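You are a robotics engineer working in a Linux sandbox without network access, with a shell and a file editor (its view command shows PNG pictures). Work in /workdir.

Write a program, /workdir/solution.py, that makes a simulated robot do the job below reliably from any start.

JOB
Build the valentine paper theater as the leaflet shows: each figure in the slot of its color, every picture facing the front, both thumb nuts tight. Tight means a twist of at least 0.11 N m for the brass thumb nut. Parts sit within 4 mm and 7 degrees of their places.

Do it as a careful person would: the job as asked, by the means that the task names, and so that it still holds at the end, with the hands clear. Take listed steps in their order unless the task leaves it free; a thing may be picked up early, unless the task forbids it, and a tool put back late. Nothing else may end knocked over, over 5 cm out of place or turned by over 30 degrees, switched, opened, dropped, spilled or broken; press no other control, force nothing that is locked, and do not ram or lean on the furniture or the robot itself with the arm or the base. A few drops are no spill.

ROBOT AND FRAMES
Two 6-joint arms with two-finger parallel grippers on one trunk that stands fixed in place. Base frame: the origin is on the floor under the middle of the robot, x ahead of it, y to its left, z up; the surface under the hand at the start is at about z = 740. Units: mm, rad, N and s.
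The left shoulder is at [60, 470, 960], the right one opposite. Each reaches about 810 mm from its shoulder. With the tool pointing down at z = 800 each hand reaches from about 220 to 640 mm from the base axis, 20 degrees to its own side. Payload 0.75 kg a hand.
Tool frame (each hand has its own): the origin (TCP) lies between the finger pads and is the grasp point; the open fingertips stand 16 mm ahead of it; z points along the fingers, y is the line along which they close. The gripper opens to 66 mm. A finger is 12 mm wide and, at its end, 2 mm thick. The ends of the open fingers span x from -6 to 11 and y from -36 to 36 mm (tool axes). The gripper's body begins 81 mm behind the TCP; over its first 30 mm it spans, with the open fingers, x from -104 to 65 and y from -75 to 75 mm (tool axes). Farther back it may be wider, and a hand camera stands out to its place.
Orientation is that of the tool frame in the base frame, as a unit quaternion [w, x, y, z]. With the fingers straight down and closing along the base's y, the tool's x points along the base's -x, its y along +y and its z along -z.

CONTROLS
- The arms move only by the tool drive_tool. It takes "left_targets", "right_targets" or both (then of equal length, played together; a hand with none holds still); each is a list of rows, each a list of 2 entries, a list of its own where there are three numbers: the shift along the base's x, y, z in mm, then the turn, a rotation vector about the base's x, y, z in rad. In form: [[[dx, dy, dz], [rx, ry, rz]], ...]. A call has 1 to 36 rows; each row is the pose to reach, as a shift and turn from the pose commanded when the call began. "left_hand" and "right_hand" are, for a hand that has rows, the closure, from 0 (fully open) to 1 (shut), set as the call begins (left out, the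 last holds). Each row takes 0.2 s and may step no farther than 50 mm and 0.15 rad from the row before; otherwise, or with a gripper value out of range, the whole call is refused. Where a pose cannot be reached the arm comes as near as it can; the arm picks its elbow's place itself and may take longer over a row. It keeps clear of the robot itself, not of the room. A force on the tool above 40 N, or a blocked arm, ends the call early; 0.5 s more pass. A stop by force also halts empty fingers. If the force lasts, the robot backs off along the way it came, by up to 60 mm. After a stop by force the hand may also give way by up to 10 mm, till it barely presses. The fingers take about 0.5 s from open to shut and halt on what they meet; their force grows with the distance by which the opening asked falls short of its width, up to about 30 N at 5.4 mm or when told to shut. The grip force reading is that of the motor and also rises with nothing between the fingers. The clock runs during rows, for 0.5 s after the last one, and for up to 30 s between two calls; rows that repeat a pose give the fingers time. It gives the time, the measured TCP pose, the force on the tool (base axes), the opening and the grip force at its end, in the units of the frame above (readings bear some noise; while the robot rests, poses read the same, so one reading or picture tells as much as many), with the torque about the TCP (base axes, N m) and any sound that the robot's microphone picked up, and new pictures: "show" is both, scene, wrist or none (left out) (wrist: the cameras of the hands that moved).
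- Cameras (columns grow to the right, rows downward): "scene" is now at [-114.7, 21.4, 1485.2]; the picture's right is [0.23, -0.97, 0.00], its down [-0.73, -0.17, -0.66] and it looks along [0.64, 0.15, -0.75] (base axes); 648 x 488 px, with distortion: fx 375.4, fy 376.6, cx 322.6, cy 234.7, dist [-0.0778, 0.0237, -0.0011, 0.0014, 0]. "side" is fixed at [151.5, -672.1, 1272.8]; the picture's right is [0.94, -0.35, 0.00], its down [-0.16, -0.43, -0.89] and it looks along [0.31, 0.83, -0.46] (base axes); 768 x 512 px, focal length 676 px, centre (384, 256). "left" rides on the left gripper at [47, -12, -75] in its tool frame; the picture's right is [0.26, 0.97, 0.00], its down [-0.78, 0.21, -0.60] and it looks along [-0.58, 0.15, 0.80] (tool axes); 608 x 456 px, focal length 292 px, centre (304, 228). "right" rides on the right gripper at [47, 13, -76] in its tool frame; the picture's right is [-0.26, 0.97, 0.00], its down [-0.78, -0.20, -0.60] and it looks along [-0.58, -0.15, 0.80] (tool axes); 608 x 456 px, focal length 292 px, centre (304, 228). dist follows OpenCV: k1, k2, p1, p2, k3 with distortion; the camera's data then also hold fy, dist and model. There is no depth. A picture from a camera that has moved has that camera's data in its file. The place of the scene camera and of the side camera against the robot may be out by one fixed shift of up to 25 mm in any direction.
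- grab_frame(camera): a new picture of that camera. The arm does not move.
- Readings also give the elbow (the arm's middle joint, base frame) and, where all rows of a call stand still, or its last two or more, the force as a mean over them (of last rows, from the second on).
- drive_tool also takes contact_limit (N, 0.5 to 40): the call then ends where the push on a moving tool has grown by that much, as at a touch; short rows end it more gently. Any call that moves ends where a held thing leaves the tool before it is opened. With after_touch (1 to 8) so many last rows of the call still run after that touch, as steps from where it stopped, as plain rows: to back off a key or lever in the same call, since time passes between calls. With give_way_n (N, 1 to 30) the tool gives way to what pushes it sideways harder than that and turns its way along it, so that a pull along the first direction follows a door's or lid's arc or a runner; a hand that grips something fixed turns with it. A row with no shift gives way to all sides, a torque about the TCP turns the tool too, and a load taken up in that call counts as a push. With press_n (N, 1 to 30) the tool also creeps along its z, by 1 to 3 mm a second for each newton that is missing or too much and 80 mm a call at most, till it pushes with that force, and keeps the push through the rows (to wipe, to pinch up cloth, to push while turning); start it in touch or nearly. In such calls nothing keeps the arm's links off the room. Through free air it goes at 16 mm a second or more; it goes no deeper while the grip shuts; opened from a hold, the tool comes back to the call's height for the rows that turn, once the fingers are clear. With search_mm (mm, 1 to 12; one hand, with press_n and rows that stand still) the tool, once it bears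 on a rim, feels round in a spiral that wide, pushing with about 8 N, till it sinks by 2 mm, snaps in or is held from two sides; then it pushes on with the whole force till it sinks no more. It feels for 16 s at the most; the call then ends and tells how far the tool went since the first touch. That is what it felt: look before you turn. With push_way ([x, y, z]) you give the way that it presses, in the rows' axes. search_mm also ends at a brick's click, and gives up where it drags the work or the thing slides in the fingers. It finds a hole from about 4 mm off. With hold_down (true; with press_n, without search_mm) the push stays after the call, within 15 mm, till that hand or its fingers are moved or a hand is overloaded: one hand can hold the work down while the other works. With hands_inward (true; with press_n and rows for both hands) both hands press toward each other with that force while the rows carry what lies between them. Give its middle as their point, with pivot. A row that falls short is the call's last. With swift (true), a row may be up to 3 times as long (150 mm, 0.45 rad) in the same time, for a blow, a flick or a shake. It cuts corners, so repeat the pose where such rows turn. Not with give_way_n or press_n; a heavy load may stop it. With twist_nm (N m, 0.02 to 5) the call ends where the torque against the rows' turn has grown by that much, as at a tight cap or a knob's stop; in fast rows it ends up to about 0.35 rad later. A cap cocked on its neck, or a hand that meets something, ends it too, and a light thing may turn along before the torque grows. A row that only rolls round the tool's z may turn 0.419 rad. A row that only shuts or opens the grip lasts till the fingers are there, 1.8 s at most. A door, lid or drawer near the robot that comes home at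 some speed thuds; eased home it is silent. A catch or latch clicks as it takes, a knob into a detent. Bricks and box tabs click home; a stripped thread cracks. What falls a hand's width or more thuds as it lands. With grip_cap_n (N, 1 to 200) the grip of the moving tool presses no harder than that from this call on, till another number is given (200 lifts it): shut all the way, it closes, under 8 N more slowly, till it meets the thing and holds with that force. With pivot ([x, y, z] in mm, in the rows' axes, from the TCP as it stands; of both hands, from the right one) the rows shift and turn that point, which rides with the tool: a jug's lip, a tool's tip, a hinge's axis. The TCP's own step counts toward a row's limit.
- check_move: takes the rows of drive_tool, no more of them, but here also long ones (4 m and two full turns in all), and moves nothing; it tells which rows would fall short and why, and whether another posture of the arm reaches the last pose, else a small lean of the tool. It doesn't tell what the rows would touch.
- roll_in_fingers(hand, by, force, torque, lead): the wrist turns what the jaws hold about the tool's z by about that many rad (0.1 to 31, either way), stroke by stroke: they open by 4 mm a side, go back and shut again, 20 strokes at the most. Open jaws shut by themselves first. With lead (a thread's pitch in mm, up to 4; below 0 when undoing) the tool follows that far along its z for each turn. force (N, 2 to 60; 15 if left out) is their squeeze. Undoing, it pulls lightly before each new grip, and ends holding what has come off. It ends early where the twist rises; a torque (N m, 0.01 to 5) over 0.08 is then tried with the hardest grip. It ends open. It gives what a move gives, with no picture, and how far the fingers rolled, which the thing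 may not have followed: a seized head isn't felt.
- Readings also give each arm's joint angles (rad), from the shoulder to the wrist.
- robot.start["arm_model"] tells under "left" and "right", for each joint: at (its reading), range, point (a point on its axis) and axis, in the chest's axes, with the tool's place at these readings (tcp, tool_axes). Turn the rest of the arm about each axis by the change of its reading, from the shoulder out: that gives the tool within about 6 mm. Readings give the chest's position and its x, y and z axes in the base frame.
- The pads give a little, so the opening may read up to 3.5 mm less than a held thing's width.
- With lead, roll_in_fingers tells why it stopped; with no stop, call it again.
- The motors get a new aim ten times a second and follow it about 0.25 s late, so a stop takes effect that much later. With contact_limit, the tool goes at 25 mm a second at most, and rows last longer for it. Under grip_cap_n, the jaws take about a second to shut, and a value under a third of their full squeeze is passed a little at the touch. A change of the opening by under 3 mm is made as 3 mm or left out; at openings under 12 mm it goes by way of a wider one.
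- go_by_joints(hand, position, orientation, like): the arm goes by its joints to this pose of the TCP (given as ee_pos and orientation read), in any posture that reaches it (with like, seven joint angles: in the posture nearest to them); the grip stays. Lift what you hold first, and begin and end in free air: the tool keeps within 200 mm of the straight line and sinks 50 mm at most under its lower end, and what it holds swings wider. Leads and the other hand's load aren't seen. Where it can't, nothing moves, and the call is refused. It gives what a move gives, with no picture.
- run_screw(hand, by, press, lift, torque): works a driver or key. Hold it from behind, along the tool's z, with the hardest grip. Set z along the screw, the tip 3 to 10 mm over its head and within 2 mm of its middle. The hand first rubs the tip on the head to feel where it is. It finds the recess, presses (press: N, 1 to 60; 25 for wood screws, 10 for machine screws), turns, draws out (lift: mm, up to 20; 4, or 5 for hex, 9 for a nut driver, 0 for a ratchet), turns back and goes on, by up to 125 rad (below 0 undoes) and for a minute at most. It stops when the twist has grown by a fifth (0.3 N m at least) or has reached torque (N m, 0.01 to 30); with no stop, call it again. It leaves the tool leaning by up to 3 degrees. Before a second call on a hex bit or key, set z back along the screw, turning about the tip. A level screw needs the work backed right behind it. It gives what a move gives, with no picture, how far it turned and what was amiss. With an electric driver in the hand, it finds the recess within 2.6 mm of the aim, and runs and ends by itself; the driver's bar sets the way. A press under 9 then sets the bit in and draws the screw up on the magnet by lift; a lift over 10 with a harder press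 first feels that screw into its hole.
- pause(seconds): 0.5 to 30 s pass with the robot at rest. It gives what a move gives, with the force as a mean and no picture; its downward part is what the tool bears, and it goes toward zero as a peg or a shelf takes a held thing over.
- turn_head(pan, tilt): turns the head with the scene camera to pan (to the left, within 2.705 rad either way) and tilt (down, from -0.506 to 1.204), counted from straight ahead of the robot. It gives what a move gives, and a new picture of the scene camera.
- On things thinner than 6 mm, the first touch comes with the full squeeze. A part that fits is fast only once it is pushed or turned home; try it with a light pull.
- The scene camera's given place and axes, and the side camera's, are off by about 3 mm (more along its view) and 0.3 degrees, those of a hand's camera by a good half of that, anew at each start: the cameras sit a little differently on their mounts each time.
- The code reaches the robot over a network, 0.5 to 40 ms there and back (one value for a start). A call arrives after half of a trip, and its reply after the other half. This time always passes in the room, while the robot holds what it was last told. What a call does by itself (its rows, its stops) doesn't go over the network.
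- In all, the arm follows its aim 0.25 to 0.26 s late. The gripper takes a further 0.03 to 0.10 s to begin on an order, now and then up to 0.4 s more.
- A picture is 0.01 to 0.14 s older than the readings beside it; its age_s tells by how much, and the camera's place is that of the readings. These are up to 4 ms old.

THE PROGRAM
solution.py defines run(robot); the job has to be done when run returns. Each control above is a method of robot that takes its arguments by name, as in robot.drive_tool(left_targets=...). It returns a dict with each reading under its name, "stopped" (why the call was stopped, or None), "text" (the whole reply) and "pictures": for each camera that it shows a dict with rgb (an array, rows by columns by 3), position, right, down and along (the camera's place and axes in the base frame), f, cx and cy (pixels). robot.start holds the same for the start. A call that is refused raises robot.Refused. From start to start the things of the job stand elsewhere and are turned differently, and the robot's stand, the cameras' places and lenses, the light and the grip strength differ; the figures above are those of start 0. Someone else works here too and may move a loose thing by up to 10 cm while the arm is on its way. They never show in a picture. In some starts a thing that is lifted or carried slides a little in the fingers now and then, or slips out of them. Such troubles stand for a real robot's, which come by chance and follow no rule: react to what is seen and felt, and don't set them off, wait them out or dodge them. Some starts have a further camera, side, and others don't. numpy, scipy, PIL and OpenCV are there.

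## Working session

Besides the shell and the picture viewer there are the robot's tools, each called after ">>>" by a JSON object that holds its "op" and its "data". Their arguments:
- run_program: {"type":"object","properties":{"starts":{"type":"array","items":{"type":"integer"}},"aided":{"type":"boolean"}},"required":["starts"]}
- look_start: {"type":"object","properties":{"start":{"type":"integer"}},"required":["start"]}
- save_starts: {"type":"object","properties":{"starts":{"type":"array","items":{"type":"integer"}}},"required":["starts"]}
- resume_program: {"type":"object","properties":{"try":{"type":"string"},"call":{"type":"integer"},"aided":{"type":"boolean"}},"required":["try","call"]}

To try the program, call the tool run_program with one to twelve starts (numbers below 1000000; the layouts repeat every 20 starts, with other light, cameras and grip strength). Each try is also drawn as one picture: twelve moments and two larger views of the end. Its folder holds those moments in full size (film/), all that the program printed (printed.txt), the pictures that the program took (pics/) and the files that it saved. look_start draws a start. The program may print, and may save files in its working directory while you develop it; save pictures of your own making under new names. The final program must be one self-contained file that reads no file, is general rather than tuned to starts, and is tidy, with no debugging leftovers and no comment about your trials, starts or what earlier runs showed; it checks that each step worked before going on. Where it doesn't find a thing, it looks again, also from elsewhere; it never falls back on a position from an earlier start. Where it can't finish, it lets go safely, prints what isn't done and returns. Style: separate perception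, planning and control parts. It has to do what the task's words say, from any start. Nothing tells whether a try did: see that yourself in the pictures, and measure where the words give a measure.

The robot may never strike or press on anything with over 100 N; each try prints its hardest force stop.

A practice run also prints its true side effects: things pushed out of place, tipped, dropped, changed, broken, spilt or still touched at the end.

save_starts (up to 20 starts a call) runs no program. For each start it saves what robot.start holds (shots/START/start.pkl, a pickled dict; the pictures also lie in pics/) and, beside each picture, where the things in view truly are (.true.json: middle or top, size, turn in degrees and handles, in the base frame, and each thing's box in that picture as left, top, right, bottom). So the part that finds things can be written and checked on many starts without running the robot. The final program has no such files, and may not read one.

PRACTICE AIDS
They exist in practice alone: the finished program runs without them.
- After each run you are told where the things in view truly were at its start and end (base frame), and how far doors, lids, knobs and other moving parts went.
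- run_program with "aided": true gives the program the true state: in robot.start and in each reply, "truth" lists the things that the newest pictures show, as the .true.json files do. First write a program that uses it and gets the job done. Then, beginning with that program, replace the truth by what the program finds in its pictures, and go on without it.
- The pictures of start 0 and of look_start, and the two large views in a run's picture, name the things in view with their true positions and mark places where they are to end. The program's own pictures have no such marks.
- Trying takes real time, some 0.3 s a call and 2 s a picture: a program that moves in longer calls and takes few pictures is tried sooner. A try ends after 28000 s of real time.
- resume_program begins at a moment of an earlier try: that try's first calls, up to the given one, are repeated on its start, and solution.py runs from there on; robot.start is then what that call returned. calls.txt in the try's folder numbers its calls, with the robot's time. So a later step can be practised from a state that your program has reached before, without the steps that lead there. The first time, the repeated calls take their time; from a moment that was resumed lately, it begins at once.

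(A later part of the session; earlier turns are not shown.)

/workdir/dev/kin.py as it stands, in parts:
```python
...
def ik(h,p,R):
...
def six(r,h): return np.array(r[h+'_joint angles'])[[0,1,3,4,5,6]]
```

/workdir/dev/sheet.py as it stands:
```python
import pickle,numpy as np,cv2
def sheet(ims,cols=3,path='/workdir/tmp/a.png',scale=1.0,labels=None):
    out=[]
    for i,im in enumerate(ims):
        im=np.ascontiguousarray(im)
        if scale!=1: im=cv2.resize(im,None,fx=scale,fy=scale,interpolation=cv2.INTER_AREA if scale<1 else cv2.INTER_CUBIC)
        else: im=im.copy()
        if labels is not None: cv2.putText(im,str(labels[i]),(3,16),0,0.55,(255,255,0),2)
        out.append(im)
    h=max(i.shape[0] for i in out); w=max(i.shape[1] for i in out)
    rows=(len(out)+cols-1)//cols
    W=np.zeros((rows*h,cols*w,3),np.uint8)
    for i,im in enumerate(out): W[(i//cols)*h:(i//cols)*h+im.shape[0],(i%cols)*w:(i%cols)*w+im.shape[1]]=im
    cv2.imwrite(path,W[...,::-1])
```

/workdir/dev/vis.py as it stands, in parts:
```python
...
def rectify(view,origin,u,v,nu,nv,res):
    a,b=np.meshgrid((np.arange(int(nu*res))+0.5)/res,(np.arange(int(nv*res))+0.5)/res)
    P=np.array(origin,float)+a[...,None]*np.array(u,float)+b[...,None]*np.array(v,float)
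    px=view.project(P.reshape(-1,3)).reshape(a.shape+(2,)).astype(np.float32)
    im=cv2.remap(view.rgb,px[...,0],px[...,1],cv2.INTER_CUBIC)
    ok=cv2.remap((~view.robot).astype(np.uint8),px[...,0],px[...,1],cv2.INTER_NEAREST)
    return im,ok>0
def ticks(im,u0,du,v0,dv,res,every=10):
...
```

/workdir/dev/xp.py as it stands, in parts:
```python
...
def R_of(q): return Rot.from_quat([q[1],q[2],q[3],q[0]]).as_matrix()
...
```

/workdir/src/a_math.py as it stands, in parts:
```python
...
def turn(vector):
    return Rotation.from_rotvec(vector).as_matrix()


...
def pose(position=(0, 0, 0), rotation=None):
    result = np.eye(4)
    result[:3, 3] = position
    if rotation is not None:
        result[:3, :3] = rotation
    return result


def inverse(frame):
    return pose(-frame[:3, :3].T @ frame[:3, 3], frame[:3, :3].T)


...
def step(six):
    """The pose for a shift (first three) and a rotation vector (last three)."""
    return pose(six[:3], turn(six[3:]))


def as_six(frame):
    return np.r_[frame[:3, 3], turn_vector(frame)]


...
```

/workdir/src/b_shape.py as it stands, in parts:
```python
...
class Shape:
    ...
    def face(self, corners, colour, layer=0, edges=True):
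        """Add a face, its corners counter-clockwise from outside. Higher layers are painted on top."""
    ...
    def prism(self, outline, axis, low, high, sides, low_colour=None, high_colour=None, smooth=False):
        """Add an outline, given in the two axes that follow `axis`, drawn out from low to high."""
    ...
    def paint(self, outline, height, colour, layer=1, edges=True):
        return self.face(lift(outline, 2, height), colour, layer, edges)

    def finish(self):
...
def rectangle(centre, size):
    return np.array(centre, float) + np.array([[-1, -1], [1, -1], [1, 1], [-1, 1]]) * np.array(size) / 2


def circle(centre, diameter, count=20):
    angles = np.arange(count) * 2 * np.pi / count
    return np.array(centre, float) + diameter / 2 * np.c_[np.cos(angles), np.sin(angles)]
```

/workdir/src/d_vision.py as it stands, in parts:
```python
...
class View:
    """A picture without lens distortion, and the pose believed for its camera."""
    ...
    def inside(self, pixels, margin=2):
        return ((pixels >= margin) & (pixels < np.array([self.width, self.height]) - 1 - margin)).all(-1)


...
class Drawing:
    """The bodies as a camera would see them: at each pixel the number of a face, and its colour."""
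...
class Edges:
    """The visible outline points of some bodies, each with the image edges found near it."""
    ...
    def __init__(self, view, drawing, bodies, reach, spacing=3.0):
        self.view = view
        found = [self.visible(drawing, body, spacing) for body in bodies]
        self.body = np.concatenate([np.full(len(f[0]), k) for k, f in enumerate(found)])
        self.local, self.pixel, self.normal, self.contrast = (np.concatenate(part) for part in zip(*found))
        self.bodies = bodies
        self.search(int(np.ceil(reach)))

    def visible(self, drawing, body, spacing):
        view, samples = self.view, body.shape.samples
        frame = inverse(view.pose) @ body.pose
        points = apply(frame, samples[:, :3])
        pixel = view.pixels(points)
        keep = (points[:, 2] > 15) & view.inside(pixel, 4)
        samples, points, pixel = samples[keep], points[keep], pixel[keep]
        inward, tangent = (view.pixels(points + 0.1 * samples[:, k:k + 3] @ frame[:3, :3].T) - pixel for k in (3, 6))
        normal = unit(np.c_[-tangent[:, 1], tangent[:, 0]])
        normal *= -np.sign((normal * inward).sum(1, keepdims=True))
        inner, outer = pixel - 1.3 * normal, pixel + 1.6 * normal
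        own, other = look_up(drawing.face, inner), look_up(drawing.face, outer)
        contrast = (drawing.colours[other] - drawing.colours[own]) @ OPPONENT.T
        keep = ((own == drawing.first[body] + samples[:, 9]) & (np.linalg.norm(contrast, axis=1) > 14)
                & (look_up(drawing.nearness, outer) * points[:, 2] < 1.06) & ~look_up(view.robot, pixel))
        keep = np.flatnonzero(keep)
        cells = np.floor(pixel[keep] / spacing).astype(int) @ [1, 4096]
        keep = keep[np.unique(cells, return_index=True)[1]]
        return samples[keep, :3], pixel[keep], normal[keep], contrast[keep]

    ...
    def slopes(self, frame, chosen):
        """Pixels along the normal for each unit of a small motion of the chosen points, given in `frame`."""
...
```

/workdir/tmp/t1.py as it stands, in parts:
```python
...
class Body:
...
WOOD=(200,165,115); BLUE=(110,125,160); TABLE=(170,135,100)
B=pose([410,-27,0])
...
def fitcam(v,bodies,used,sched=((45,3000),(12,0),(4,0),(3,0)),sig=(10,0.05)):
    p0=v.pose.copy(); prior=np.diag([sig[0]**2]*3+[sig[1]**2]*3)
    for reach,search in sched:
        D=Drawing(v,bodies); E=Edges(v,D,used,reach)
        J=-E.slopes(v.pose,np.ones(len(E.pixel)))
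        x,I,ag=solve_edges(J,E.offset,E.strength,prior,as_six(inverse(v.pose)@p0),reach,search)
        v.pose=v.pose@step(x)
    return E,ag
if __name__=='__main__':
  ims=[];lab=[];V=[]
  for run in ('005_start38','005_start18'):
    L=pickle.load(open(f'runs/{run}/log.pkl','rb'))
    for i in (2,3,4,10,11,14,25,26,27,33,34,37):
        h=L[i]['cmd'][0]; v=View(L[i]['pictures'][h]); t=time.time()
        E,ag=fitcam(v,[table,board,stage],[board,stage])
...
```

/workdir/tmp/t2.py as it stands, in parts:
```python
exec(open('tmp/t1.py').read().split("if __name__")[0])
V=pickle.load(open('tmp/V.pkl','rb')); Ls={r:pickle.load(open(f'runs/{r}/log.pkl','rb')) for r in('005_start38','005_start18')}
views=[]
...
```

View /workdir/tmp/a.png

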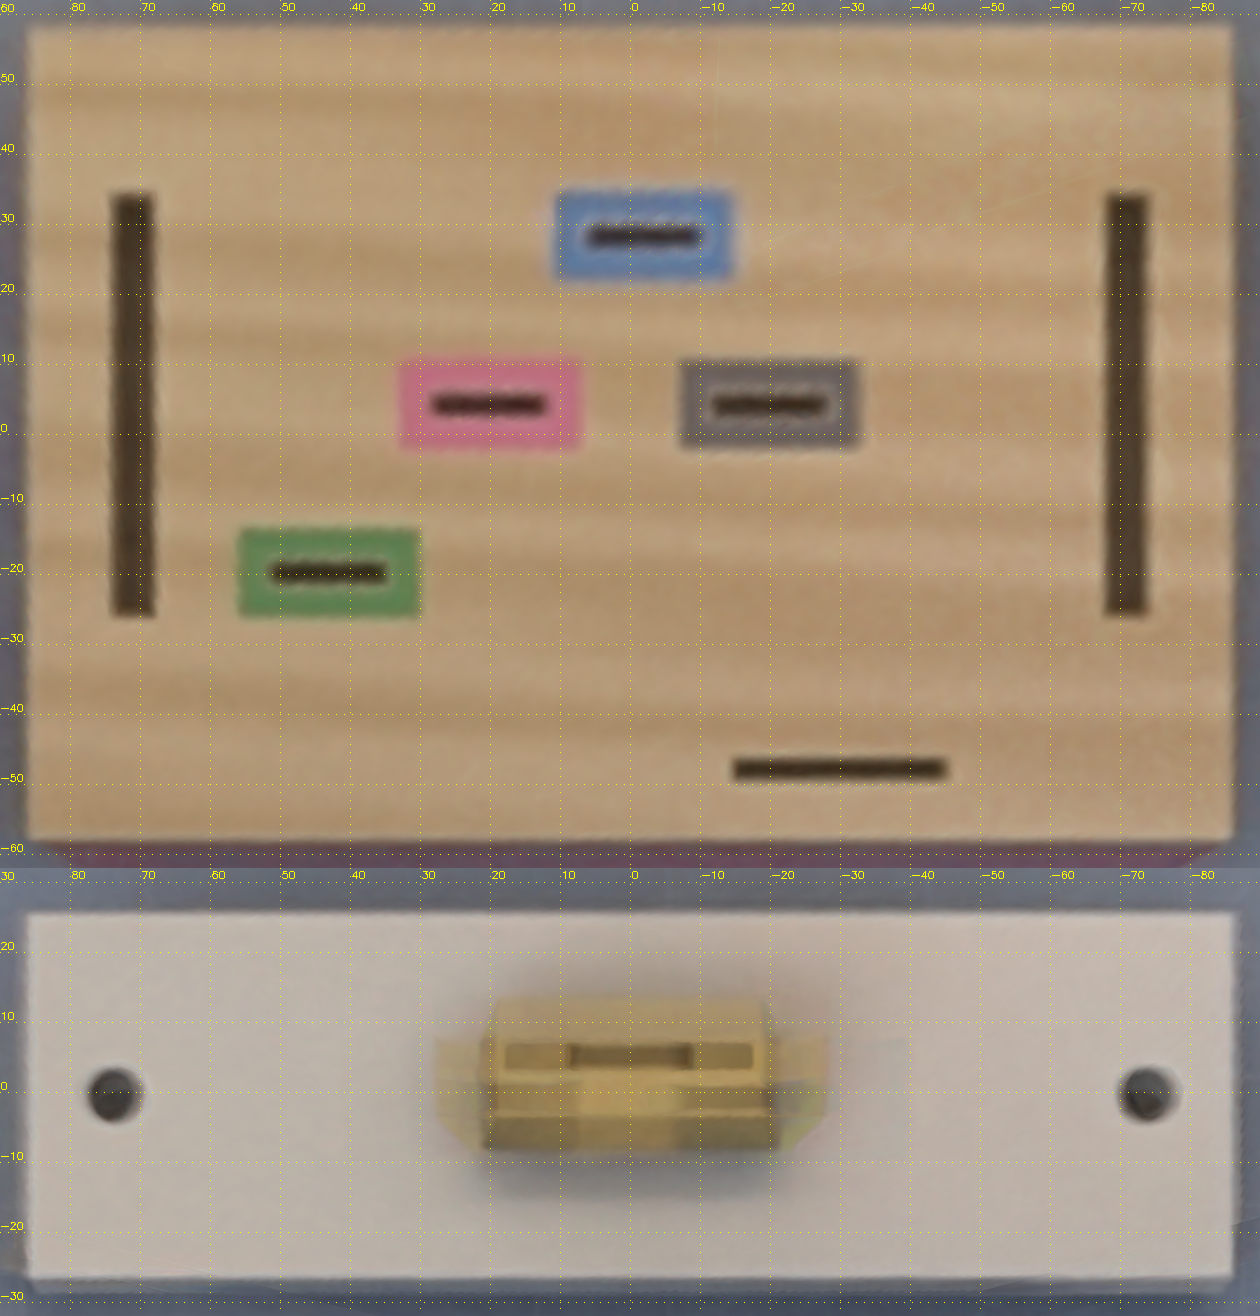

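View /workdir/tmp/b.png

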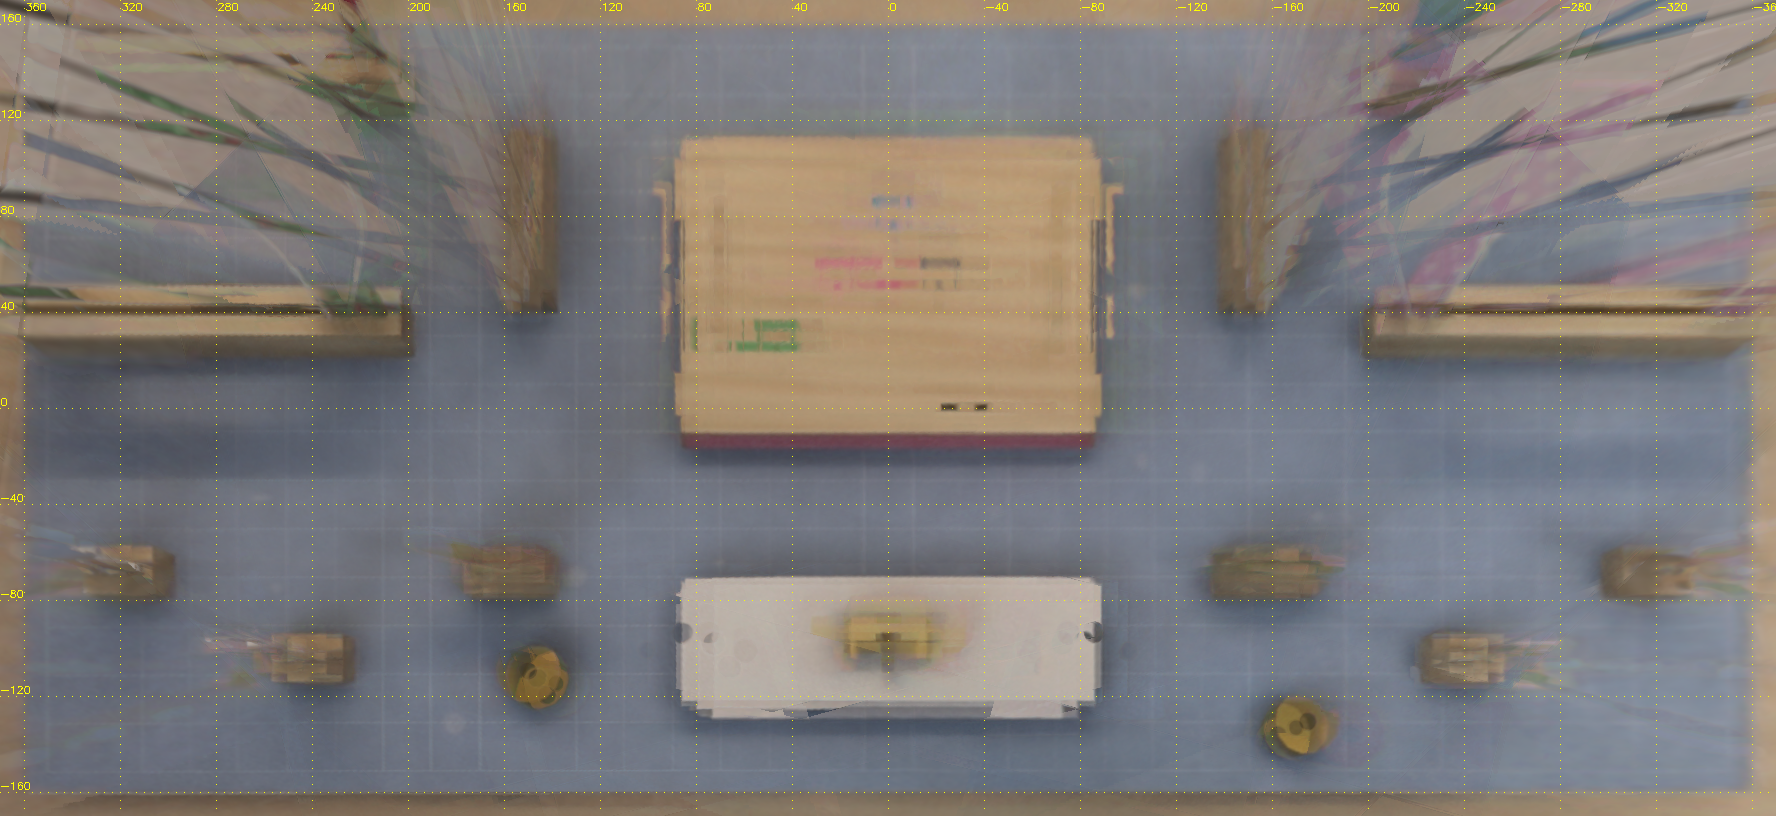

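```bash
cd /workdir; python3 - <<'EOF'
s=open('src/d_vision.py').read()
s=s.replace("""        self.local, self.pixel, self.normal, self.contrast = (np.concatenate(part) for part in zip(*found))
""","""        self.index, self.local, self.pixel, self.normal, self.contrast = (np.concatenate(part) for part in zip(*found))
""")
s=s.replace("""        keep = (points[:, 2] > 15) & view.inside(pixel, 4)
        samples, points, pixel = samples[keep], points[keep], pixel[keep]
""","""        index = np.flatnonzero((points[:, 2] > 15) & view.inside(pixel, 4))
        samples, points, pixel = samples[index], points[index], pixel[index]
""")
s=s.replace("return samples[keep, :3], pixel[keep]","return index[keep], samples[keep, :3], pixel[keep]")
open('src/d_vision.py','w').write(s)
EOF
cat > tmp/ba.py <<'EOF'
exec(open('tmp/t1.py').read().split("if __name__")[0])
P=dict(sx=41.0,stage_l=172,stage_w=116,fs_w=19,fs_l=26,fs_top=762,hs_l=36,bs_l=40,fl_w=19,fl_l=149,fl_top=763,ws_w=21,ws_l=70,ws_top=765,
 wall_top=883,wall_bot=763,wall_y=148,wall_t=12,wall_l=96,gr_w=4,gr_d=5,gr1=12,gr2=36,stud_d=6,stud_y=0,stud_top=900,flat_top=869,flat_l=139,
 roof_top=764,roof_bot=756,roof_l=172,roof_w=52,blk_l=36,blk_w=15,blk_top=776,hs=26.6,hole_y=74,hole_d=7.5,nut_d=24.5,nut_top=760,nut_h=6.5,
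 slot_l=16.6,slot_w=3.6,wslot_l=60.6,wslot_w=6.6,wslot_y=71,cx=4,gx=-20,gy=43,py=20,bx=28,by=-2,bushx=-48,bushy=-30,bush_l=30.6,pa_l=26,pa_w=13,bl=720,bw=320,st_sl=3.6,
 f1x=-105,f1y=235,f2x=-70,f2y=310,f3x=-70,f3y=155,a1x=30,a2x=130,ay=272,wx=75,n1x=-113,n1y=144,n2x=-133,n2y=-167,roof_x=-100)
P={k:v+0.0123 for k,v in P.items()}
if os.path.exists('tmp/P.pkl'): P.update(pickle.load(open('tmp/P.pkl','rb')))
DARK=(62,45,28); WHITE=(200,190,183); BRASS=(190,140,45)
def build(P):
    g=type('G',(),P); out={}
    b=Shape().box((0,0),(g.bw,g.bl),740,748,(150,120,90),BLUE)
    SW=(170,135,92); ST=(185,150,105)
    for s in(1,-1):
        for c,size,top,sl in (((g.f1x,s*g.f1y),(g.fs_w,g.fs_l),g.fs_top,None),((g.f2x,s*g.f2y),(g.fs_w,g.fs_l),g.fs_top,None),((g.f3x,s*g.f3y),(g.fs_w,g.hs_l if s>0 else g.bs_l),g.fs_top,None),
              ((g.a1x,s*g.ay),(g.fl_w,g.fl_l),g.fl_top,(g.st_sl,139.6)),((g.a2x,s*g.ay),(g.fl_w,g.fl_l),g.fl_top,(g.st_sl,139.6)),((g.wx,s*g.wall_y),(g.ws_l,g.ws_w),g.ws_top,None)):
            b.box(c,size,748,top,SW,ST)
            if sl: b.paint(rectangle(c,sl),top,DARK)
    out['board']=Body(b.finish(),B)
    st=Shape().box((0,0),(g.stage_w,g.stage_l),748,764,(150,110,70),WOOD); w,l=g.stage_w/2,g.stage_l/2
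    st.face([(-w,l,748),(-w,-l,748),(-w,-l,764),(-w,l,764)],(190,80,110),1)
    for c,col in (((g.gx,g.gy),(95,135,80)),((g.cx,g.py),(200,110,135)),((g.cx,-g.py),(110,98,98)),((g.bx,g.by),(100,125,170))):
        st.paint(rectangle(c,(g.pa_w,g.pa_l)),764,col); st.paint(rectangle(c,(g.slot_w,g.slot_l)),764,DARK,2)
    for s in(1,-1): st.paint(rectangle((g.cx,s*g.wslot_y),(g.wslot_l,g.wslot_w)),764,DARK)
    st.paint(rectangle((g.bushx,g.bushy),(g.slot_w,g.bush_l)),764,DARK)
    st.finish(); st.samples[:,0]+=g.sx-41; st.corners[:,0]+=g.sx-41
    out['stage']=Body(st,B@pose([41,0,0]))
    for s in(1,-1):
        w=Shape(); t=g.wall_t/2; o=[(g.wall_l/2,t),(-g.wall_l/2,t),(-g.wall_l/2,-t)]
        for x in(-g.gr2,-g.gr1,g.gr1,g.gr2): o+=[(x-g.gr_w/2,-t),(x-g.gr_w/2,-t+g.gr_d),(x+g.gr_w/2,-t+g.gr_d),(x+g.gr_w/2,-t)]
        o+=[(g.wall_l/2,-t)]
        off=np.array([g.wx,g.wall_y])
        w.prism(np.array(o)+off,2,g.wall_bot,g.wall_top,WHITE)
        for k,f in enumerate(w.faces):
            if k>=2 and (f[0][:,1]-off[1]).max()<t-0.5 and (f[0][:,1]-off[1]).max()>-t+0.5: w.faces[k]=(f[0],f[1],np.array([100.,92,88]),0)
        w.prism(circle(off+[0,g.stud_y],g.stud_d,12),2,g.wall_top,g.stud_top,BRASS,smooth=True)
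        out['wall%d'%s]=Body(w.finish(),B@(pose() if s>0 else pose([150,0,0],turn(EZ*np.pi))))
    f=Shape()
    for x,s,col in((g.a2x,-1,(120,155,195)),(g.a1x,-1,(205,135,165)),(g.a1x,1,(100,135,85)),(g.a2x,1,(160,50,60))):
        l=g.flat_l/2; y=s*g.ay
        if x==g.a1x and s>0: continue
        o=[(y-l,g.fl_top),(y-l,g.flat_top),(y+l,g.flat_top),(y+l,g.fl_top)]; e=[True]*4
        if not(s<0 and x==g.a2x): o+=[(y+l-18,g.fl_top),(y+l-18,825),(y+25,848),(y-25,848),(y-l+18,825),(y-l+18,g.fl_top)]
        n=len(f.samples); f.prism(o,0,x-1.5,x+1.5,np.array(col)*1.1,col,(140,110,85))
        f.samples=f.samples[:n]+[q for q in f.samples[n:] if abs(q[1]-y)>l-3 or q[2]>860]
    out['flats']=Body(f.finish(),B)
    r=Shape().box((g.roof_x,0),(g.roof_w,g.roof_l),g.roof_bot,g.roof_top,WHITE).box((g.roof_x,0),(g.blk_w,g.blk_l),g.roof_top,g.blk_top,(185,150,70),(190,155,80))
    r.paint(rectangle((g.roof_x,0),(3.6,g.hs)),g.blk_top,DARK)
    for s in(1,-1): r.paint(circle((g.roof_x,s*g.hole_y),g.hole_d,12),g.roof_top,(70,65,60))
    out['roof']=Body(r.finish(),B)
    n=Shape()
    for c in((g.n1x,g.n1y),(g.n2x,g.n2y)): n.prism(circle(c,g.nut_d,24),2,748,g.nut_top,(130,95,30),None,BRASS,smooth=True).paint(circle(c,g.nut_h,12),g.nut_top,(40,30,20))
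    out['nuts']=Body(n.finish(),B)
    return out
Ls={r:pickle.load(open(f'runs/{r}/log.pkl','rb')) for r in('005_start38','005_start18')}
def getviews():
    views=[]; old=pickle.load(open('tmp/V2.pkl','rb')) if os.path.exists('tmp/V2.pkl') else {}
    for run,L in Ls.items():
        for i,r in enumerate(L[1:],1):
            h=r['cmd'][0]
            if h in r.get('pictures',{}):
                v=View(r['pictures'][h]); v.key=(run,i); v.h=h; v.r=r; v.fresh=v.key not in old
                if not v.fresh: v.pose=old[v.key]
                views.append(v)
    return views
if __name__=='__main__':
  views=getviews(); M=build(P); bodies=list(M.values())
  for v in views:
    if v.fresh:
        E,ag=fitcam(v,[table]+bodies,bodies); print(v.key[1],ag.mean().round(2),end='; ')
  keys=list(P)
  for it,reach in enumerate((5,4,3,2)):
    M=build(P); bodies=list(M.values()); dS=[]
    for k in keys:
        M2=build({**P,k:P[k]+1e-5}); dS.append([(b2.shape.samples[:,:3]-b.shape.samples[:,:3])/1e-5 for b,b2 in zip(bodies,M2.values())])
    H=np.eye(len(keys))*0.3; gvec=np.zeros(len(keys)); A=[]
    for k in('bl','bw'): H[keys.index(k),keys.index(k)]=1e6
    for v in views:
        E,ag=fitcam(v,[table]+bodies,bodies,((reach,0),))
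        E=Edges(v,Drawing(v,[table]+bodies),bodies,reach); Jc=-E.slopes(v.pose,np.ones(len(E.pixel))); Jg=np.zeros((len(E.pixel),len(keys)))
        for bi,b in enumerate(bodies):
            m=E.body==bi; G=E.slopes(b.pose,m*1.0)[m,:3]
            for ki in range(len(keys)): Jg[m,ki]=(G*dS[ki][bi][E.index[m]]).sum(1)
        wd=reach/2.5; bel=E.strength*np.exp(-0.5*(E.offset/wd)**2); bel/=bel.sum(1,keepdims=True)+0.08; w=bel.sum(1); e=(bel*E.offset).sum(1)/(w+1e-9)
        Hcc=Jc.T@(Jc*w[:,None])+np.eye(6)*1e-2; Hcg=Jc.T@(Jg*w[:,None]); K=np.linalg.solve(Hcc,Hcg)
        H+=Jg.T@(Jg*w[:,None])-Hcg.T@K; gvec+=Jg.T@(w*e)-K.T@(Jc.T@(w*e)); A.append(w.mean())
    d=np.linalg.solve(H,gvec)
    for k,x in zip(keys,d): P[k]+=x
    print(it,np.mean(A).round(3),np.abs(d).max().round(2))
  print({k:round(float(x),2) for k,x in P.items()})
  pickle.dump(P,open('tmp/P.pkl','wb')); pickle.dump({v.key:v.pose for v in views},open('tmp/V2.pkl','wb'))
EOF
time python3 tmp/ba.py; python3 tmp/ba.py
```

```text
2 0.71; 3 0.72; 4 0.69; 5 0.65; 6 0.78; 7 0.79; 9 0.77; 10 0.75; 11 0.71; 12 0.71; 13 0.71; 14 0.67; 15 0.73; 16 0.7; 17 0.75; 18 0.77; 19 0.63; 20 0.62; 21 0.63; 22 0.6; 24 0.75; 25 0.71; 26 0.71; 27 0.71; 28 0.67; 29 0.79; 30 0.79; 32 0.79; 33 0.76; 34 0.75; 35 0.68; 36 0.7; 37 0.68; 38 0.75; 39 0.58; 40 0.73; 41 0.61; 42 0.55; 43 0.55; 44 0.56; 45 0.47; 47 0.72; 2 0.75; 3 0.74; 4 0.7; 5 0.66; 6 0.78; 7 0.79; 9 0.78; 10 0.75; 11 0.73; 12 0.71; 13 0.71; 14 0.69; 15 0.73; 16 0.71; 17 0.77; 18 0.75; 19 0.65; 20 0.62; 21 0.63; 22 0.61; 24 0.74; 25 0.69; 26 0.71; 27 0.71; 28 0.66; 29 0.78; 30 0.78; 32 0.8; 33 0.76; 34 0.73; 35 0.69; 36 0.71; 37 0.67; 38 0.75; 39 0.58; 40 0.73; 41 0.61; 42 0.54; 43 0.56; 44 0.54; 45 0.55; 47 0.7; 2 0.71; 3 0.72; 4 0.69; 5 0.65; 6 0.78; 7 0.79; 9 0.77;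 10 0.75; 11 0.71; 12 0.71; 13 0.71; 14 0.67; 15 0.73; 16 0.7; 17 0.75; 18 0.77; 19 0.63; 20 0.62; 21 0.63; 22 0.6; 24 0.75; 25 0.71; 26 0.71; 27 0.71; 28 0.67; 29 0.79; 30 0.79; 32 0.79; 33 0.76; 34 0.75; 35 0.68; 36 0.7; 37 0.68; 38 0.75; 39 0.58; 40 0.73; 41 0.61; 42 0.55; 43 0.55; 44 0.56; 45 0.47; 47 0.72; 2 0.75; 3 0.74; 4 0.7; 5 0.66; 6 0.78; 7 0.79; 9 0.78; 10 0.75; 11 0.73; 12 0.71; 13 0.71; 14 0.69; 15 0.73; 16 0.71; 17 0.77; 18 0.75; 19 0.65; 20 0.62; 21 0.63; 22 0.61; 24 0.74; 25 0.69; 26 0.71; 27 0.71; 28 0.66; 29 0.78; 30 0.78; 32 0.8; 33 0.76; 34 0.73; 35 0.69; 36 0.71; 37 0.67; 38 0.75; 39 0.58; 40 0.73; 41 0.61; 42 0.54; 43 0.56; 44 0.54; 45 0.55; 47 0.7; Traceback (most recent call last):
  File "/workdir/tmp/ba.py", line 75, in <module>
    M2=build({**P,k:P[k]+1e-5}); dS.append([(b2.shape.samples[:,:3]-b.shape.samples[:,:3])/1e-5 for b,b2 in zip(bodies,M2.values())])
                                             ~~~~~~~~~~~~~~~~~~~~~~^~~~~~~~~~~~~~~~~~~~~~
ValueError: operands could not be broadcast together with shapes (3860,3) (3900,3) 

real	0m33.515s
user	0m48.367s
sys	0m1.424s
Traceback (most recent call last):
  File "/workdir/tmp/ba.py", line 75, in <module>
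    M2=build({**P,k:P[k]+1e-5}); dS.append([(b2.shape.samples[:,:3]-b.shape.samples[:,:3])/1e-5 for b,b2 in zip(bodies,M2.values())])
                                             ~~~~~~~~~~~~~~~~~~~~~~^~~~~~~~~~~~~~~~~~~~~~
ValueError: operands could not be broadcast together with shapes (3860,3) (3900,3) 
```

```bash
cd /workdir; export OMP_NUM_THREADS=1 OPENBLAS_NUM_THREADS=1; sed -i 's/P={k:v+0.0123 for k,v in P.items()}/P={k:v+0.0123+0.00037*i for i,(k,v) in enumerate(P.items())}/; s/; print(v.key\[1\],ag.mean().round(2),end=.; .)//' tmp/ba.py; time python3 tmp/ba.py >/dev/null; python3 tmp/ba.py
```

```text
0 0.77 0.31
1 0.766 0.22
2 0.758 0.12
3 0.744 0.16
{'sx': 40.94, 'stage_l': 172.7, 'stage_w': 116.54, 'fs_w': 19.11, 'fs_l': 28.05, 'fs_top': 761.49, 'hs_l': 36.0, 'bs_l': 41.85, 'fl_w': 19.17, 'fl_l': 150.88, 'fl_top': 764.61, 'ws_w': 21.91, 'ws_l': 71.76, 'ws_top': 762.89, 'wall_top': 883.04, 'wall_bot': 763.55, 'wall_y': 148.59, 'wall_t': 12.02, 'wall_l': 96.39, 'gr_w': 3.31, 'gr_d': 4.98, 'gr1': 12.07, 'gr2': 36.15, 'stud_d': 4.87, 'stud_y': 2.34, 'stud_top': 900.51, 'flat_top': 869.3, 'flat_l': 139.13, 'roof_top': 763.74, 'roof_bot': 756.02, 'roof_l': 172.77, 'roof_w': 52.26, 'blk_l': 43.95, 'blk_w': 15.88, 'blk_top': 775.77, 'hs': 24.86, 'hole_y': 73.81, 'hole_d': 7.84, 'nut_d': 24.83, 'nut_top': 759.67, 'nut_h': 6.06, 'slot_l': 16.57, 'slot_w': 3.14, 'wslot_l': 60.73, 'wslot_w': 6.18, 'wslot_y': 71.28, 'cx': 4.09, 'gx': -20.03, 'gy': 43.22, 'py': 20.09, 'bx': 28.26, 'by': -2.01, 'bushx': -48.22, 'bushy': -30.1, 'bush_l': 30.85, 'pa_l': 26.03, 'pa_w': 12.96, 'bl': 720.04, 'bw': 320.03, 'st_sl': 3.92, 'f1x': -105.66, 'f1y': 235.96, 'f2x': -70.51, 'f2y': 311.14, 'f3x': -70.52, 'f3y': 155.71, 'a1x': 30.0, 'a2x': 130.56, 'ay': 273.02, 'wx': 75.04, 'n1x': -113.69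, 'n1y': 144.65, 'n2x': -133.74, 'n2y': -167.81, 'roof_x': -100.72}
real	4m2.339s
user	4m1.830s
sys	0m1.280s
```

```bash
cd /workdir; export OMP_NUM_THREADS=1 OPENBLAS_NUM_THREADS=1
sed -i "s/for k in('bl','bw'): H\[keys.index(k),keys.index(k)\]=1e6/for k,val in dict(ay=272,f1y=235,f2y=310,f3y=155,f1x=-105,f2x=-70,f3x=-70,a1x=30,a2x=130).items(): i=keys.index(k); H[i,i]=1e6; gvec[i]=1e6*(val+0.001*i\/7-P[k])/; s/enumerate((5,4,3,2))/enumerate((3,2,2))/" tmp/ba.py; python3 tmp/ba.py | tail -1
cat > tmp/t3.py <<'EOF'
exec(open('tmp/ba.py').read().split("if __name__")[0])
views=getviews()
ims=[]
for name,x,y,ids in (('mail',-105,-235,(21,)),('bear',-70,-310,(20,)),('bush',-70,-155,(22,)),('lamb',-105,235,(44,)),('puppy',-70,309,(43,)),('heart',-70,155,(45,))):
    A=[]
    for v in views:
        if v.key[1] in ids:
            im,ok=rectify(v,[410+x-1.5,-27+y+32,840],(0,-1,0),(0,0,-1),64,95,7); A.append(im.astype(float))
    ims.append(ticks(np.mean(A,0).astype(np.uint8),32,-1,840,-1,7))
sheet(ims,3)
EOF
python3 tmp/t3.py
```

```text
{'sx': 40.89, 'stage_l': 171.97, 'stage_w': 115.84, 'fs_w': 18.98, 'fs_l': 27.95, 'fs_top': 761.55, 'hs_l': 35.84, 'bs_l': 41.67, 'fl_w': 19.03, 'fl_l': 150.44, 'fl_top': 764.64, 'ws_w': 21.84, 'ws_l': 71.59, 'ws_top': 762.77, 'wall_top': 882.35, 'wall_bot': 763.42, 'wall_y': 148.0, 'wall_t': 11.98, 'wall_l': 95.96, 'gr_w': 3.28, 'gr_d': 4.99, 'gr1': 12.01, 'gr2': 36.02, 'stud_d': 4.66, 'stud_y': 2.29, 'stud_top': 899.84, 'flat_top': 868.92, 'flat_l': 138.64, 'roof_top': 763.78, 'roof_bot': 756.03, 'roof_l': 172.07, 'roof_w': 51.99, 'blk_l': 43.78, 'blk_w': 15.8, 'blk_top': 775.78, 'hs': 24.78, 'hole_y': 73.51, 'hole_d': 7.81, 'nut_d': 24.78, 'nut_top': 759.77, 'nut_h': 6.05, 'slot_l': 16.5, 'slot_w': 3.12, 'wslot_l': 60.37, 'wslot_w': 6.15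, 'wslot_y': 70.98, 'cx': 4.08, 'gx': -19.89, 'gy': 43.03, 'py': 20.0, 'bx': 28.11, 'by': -2.01, 'bushx': -47.92, 'bushy': -29.98, 'bush_l': 30.72, 'pa_l': 25.92, 'pa_w': 12.88, 'bl': 717.81, 'bw': 318.08, 'st_sl': 3.9, 'f1x': -104.99, 'f1y': 235.01, 'f2x': -69.99, 'f2y': 310.01, 'f3x': -69.99, 'f3y': 155.01, 'a1x': 30.01, 'a2x': 130.01, 'ay': 272.01, 'wx': 75.04, 'n1x': -112.97, 'n1y': 144.03, 'n2x': -132.94, 'n2y': -167.12, 'roof_x': -100.02}Traceback (most recent call last):
  File "/workdir/tmp/t3.py", line 1, in <module>
    exec(open('tmp/ba.py').read().split("if __name__")[0])
    ~~~~^^^^^^^^^^^^^^^^^^^^^^^^^^^^^^^^^^^^^^^^^^^^^^^^^^
  File "<string>", line 1
    exec(open('tmp/t1.py').read().split("
                                        ^
SyntaxError: unterminated string literal (detected at line 1)
```

View /workdir/tmp/a.png

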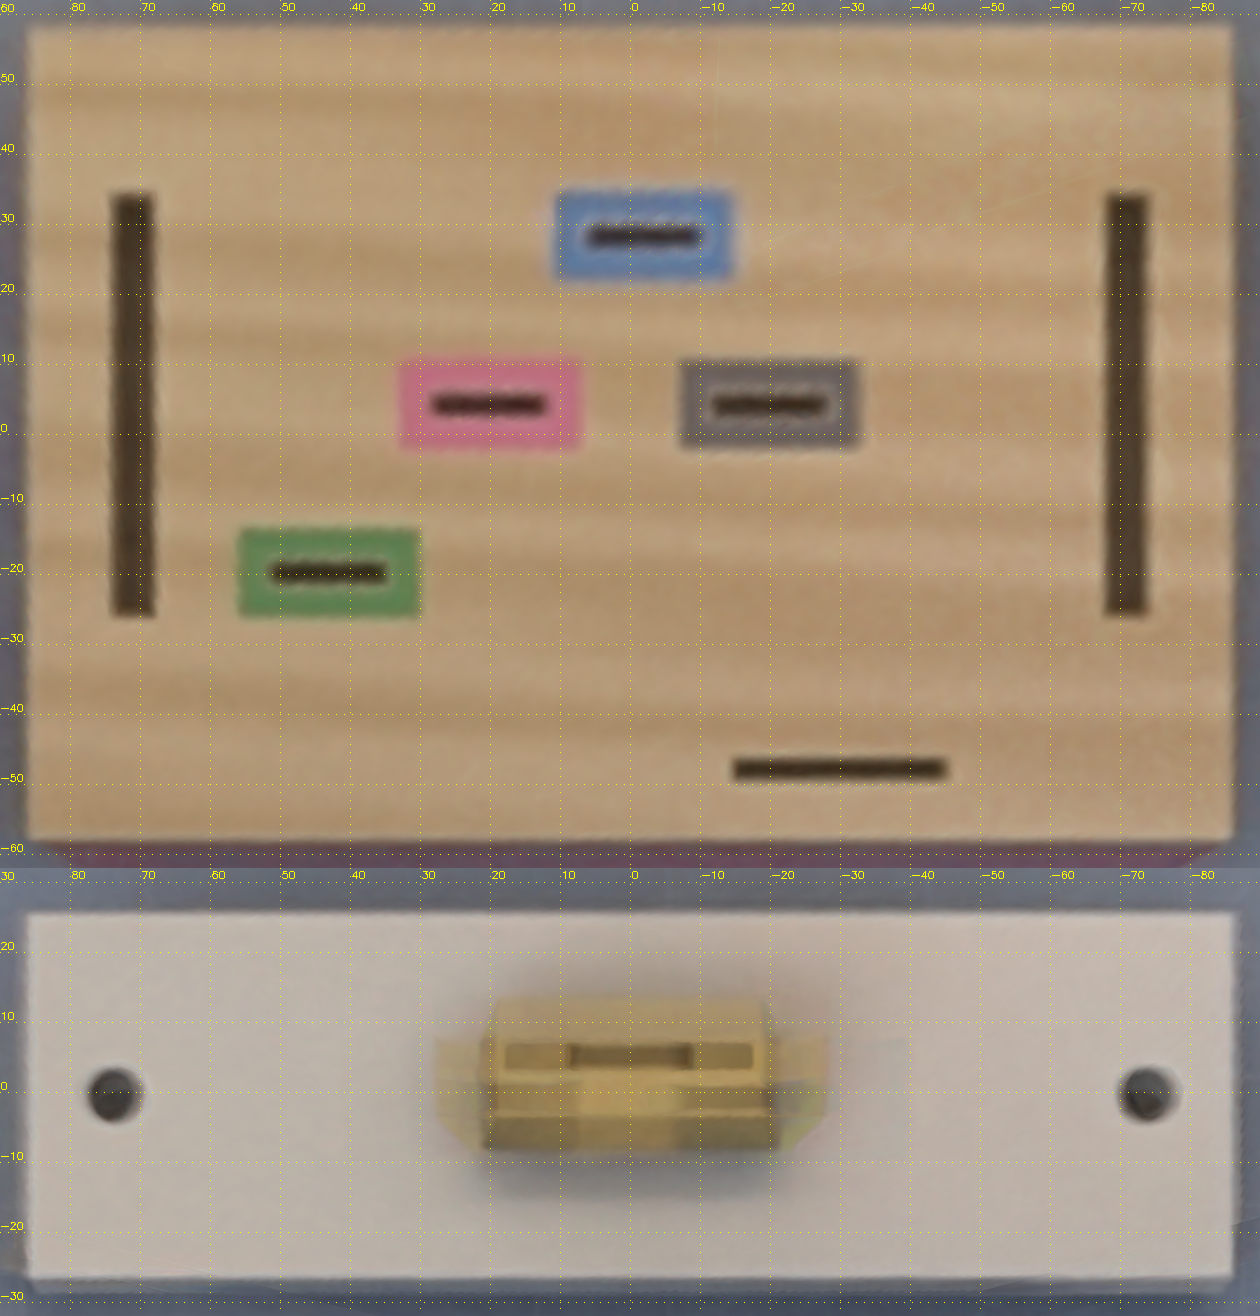

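```bash
cd /workdir; export OMP_NUM_THREADS=1 OPENBLAS_NUM_THREADS=1; rm -f tmp/a.png; sed -i '1s/.*/exec(open("tmp\/ba.py").read().split("\\nif __name__")[0])/' tmp/t3.py; python3 tmp/t3.py
cat > tmp/t4.py <<'EOF'
exec(open("tmp/ba.py").read().split("\nif __name__")[0])
from kin import fk,ik,six
from xp import R_of
from scipy.optimize import least_squares
views=getviews()
for run in Ls:
  for h in('right','left'):
    vs=[v for v in views if v.key[0]==run and v.h==h]
    TC=[];Q=[]
    for v in vs:
        T=pose(v.r[h+'_ee_pos'],R_of(v.r[h+'_orientation'])); TC.append(as_six(inverse(T)@v.given)); Q.append(six(v.r,h))
    M=step(np.mean(TC,0))
    # per-view joint errors that explain the true camera pose
    if run[-2]=='3':
      for v,q in zip(vs,Q):
        T=v.pose@inverse(M); qt,_=ik(h,T[:3,3],T[:3,:3]); T=v.given@inverse(M); qr,_=ik(h,T[:3,3],T[:3,:3])
        print(h,v.key[1],q,np.round((qt-qr)*1000).astype(int))
EOF
python3 tmp/t4.py
```

```text
right 2 [0.94 0.21 1.48 0.   1.44 0.94] [ 36  12 -14 -87   2  58]
right 3 [ 0.87  0.16  1.75 -0.02  0.99  0.87] [ 38  12 -13 -90   1  60]
right 4 [ 1.05  0.3   1.79 -0.07  0.88  1.09] [ 35  13 -17 -87   4  56]
right 5 [1.08 0.47 1.71 0.02 0.79 1.07] [ 35  11 -17 -87   4  56]
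right 6 [ 0.95  0.56  1.6  -0.09  0.65  1.01] [ 35  12 -18 -89   7  56]
right 7 [ 0.99  0.62  1.56 -0.43  0.66  1.28] [ 34  13 -21 -82  10  48]
right 9 [ 0.65  0.42  1.42  0.5   1.06 -1.12] [ 36   8 -10 -95   0  60]
right 10 [ 0.61  0.45  1.29  0.09  1.39 -0.99] [ 35   6  -8 -92   4  58]
right 11 [ 0.56  0.54  1.22  0.02  1.42 -1.01] [ 34   6  -7 -91   4  57]
right 12 [ 0.32  0.37  1.51  0.02  1.3  -1.25] [ 37   2  -1 -94   2  60]
right 13 [ 0.47 -0.06  2.09  0.02  1.15 -1.11] [ 41   5  -4 -93   3  65]
right 14 [ 0.72  0.17  1.98  0.02  1.02 -0.87] [ 36   8  -8 -90   3  59]
right 15 [ 0.9   0.34  1.83  0.25  0.81 -0.84] [ 35  10 -13 -92   6  59]
right 16 [0.78 0.02 1.91 0.01 1.23 0.77] [ 39   8  -8 -88  -1  62]
right 17 [0.69 0.45 1.35 0.01 1.35 0.69] [ 37   9 -11 -88   1  59]
right 18 [0.5  0.12 1.91 0.01 1.12 0.49] [ 41   4  -3 -89  -2  64]
right 19 [ 0.7  -0.09  2.36  0.01  0.88  0.7 ] [ 44   8  -7 -87  -1  64]
right 20 [ 0.94 -0.24  2.65 -0.53  0.58  1.36] [ 43  15  -9 -94  -3  69]
right 21 [ 1.09 -0.08  2.5  -0.55  0.63  1.51] [ 38  14 -10 -88  -4  59]
right 22 [ 1.15  0.18  2.22 -0.54  0.66  1.56] [ 35  12 -13 -86   0  54]
right 24 [ 0.62 -0.21  1.85  0.    1.52  0.61] [ 45   7  -6 -88  -2  68]
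left 25 [ 1.01  0.38  1.24 -0.01  1.52  1.  ] [ 19   6  -2 -55  -5  38]
left 26 [ 0.95  0.3   1.54 -0.04  1.05  0.96] [ 20   6  -2 -58  -7  40]
left 27 [ 1.11  0.45  1.55 -0.08  0.97  1.14] [ 18   9  -6 -58  -5  39]
left 28 [1.13 0.62 1.44 0.   0.91 1.14] [ 18  11  -8 -57  -4  39]
left 29 [ 1.02  0.7   1.32 -0.12  0.79  1.09] [ 17   9  -6 -58  -5  38]
left 30 [ 1.05  0.77  1.26 -0.39  0.81  1.26] [ 18  10 -10 -59   1  41]
left 32 [ 0.73  0.56  1.19  0.45  1.1  -0.98] [ 23  18 -26 -59   6  43]
left 33 [ 0.7   0.58  1.06  0.09  1.47 -0.89] [ 23  18 -25 -55   7  41]
left 34 [ 0.65  0.67  0.98  0.02  1.52 -0.92] [ 22  19 -26 -55   8  40]
left 35 [ 0.43  0.45  1.39  0.02  1.34 -1.14] [ 24  12 -14 -55   2  43]
left 36 [ 0.62  0.04  1.98  0.02  1.16 -0.97] [ 27  16 -16 -55   0  46]
left 37 [ 0.82  0.29  1.8   0.02  1.07 -0.77] [ 24  18 -20 -55   3  44]
left 38 [ 0.97  0.47  1.61  0.21  0.87 -0.72] [ 21  20 -25 -58   7  41]
left 39 [ 0.88  0.15  1.73 -0.    1.27  0.86] [ 20   6  -2 -56  -6  40]
left 40 [ 0.77  0.58  1.12 -0.    1.44  0.77] [ 18   5  -2 -55  -6  37]
left 41 [0.62 0.21 1.78 0.   1.16 0.62] [ 19   8  -8 -54  -1  39]
left 42 [ 0.84  0.02  2.21 -0.    0.9   0.84] [ 20   9  -5 -56  -7  40]
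left 43 [ 1.08 -0.09  2.49 -0.55  0.64  1.5 ] [ 20  12  -7 -67  -3  51]
left 44 [ 1.18  0.06  2.32 -0.53  0.7   1.58] [ 18  12  -7 -64  -3  48]
left 45 [ 1.21  0.31  2.02 -0.51  0.74  1.58] [ 24   6  -8 -56   4  50]
left 47 [ 0.62 -0.21  1.82  0.01  1.52  0.62] [ 19   4  -3 -54  -4  37]
```

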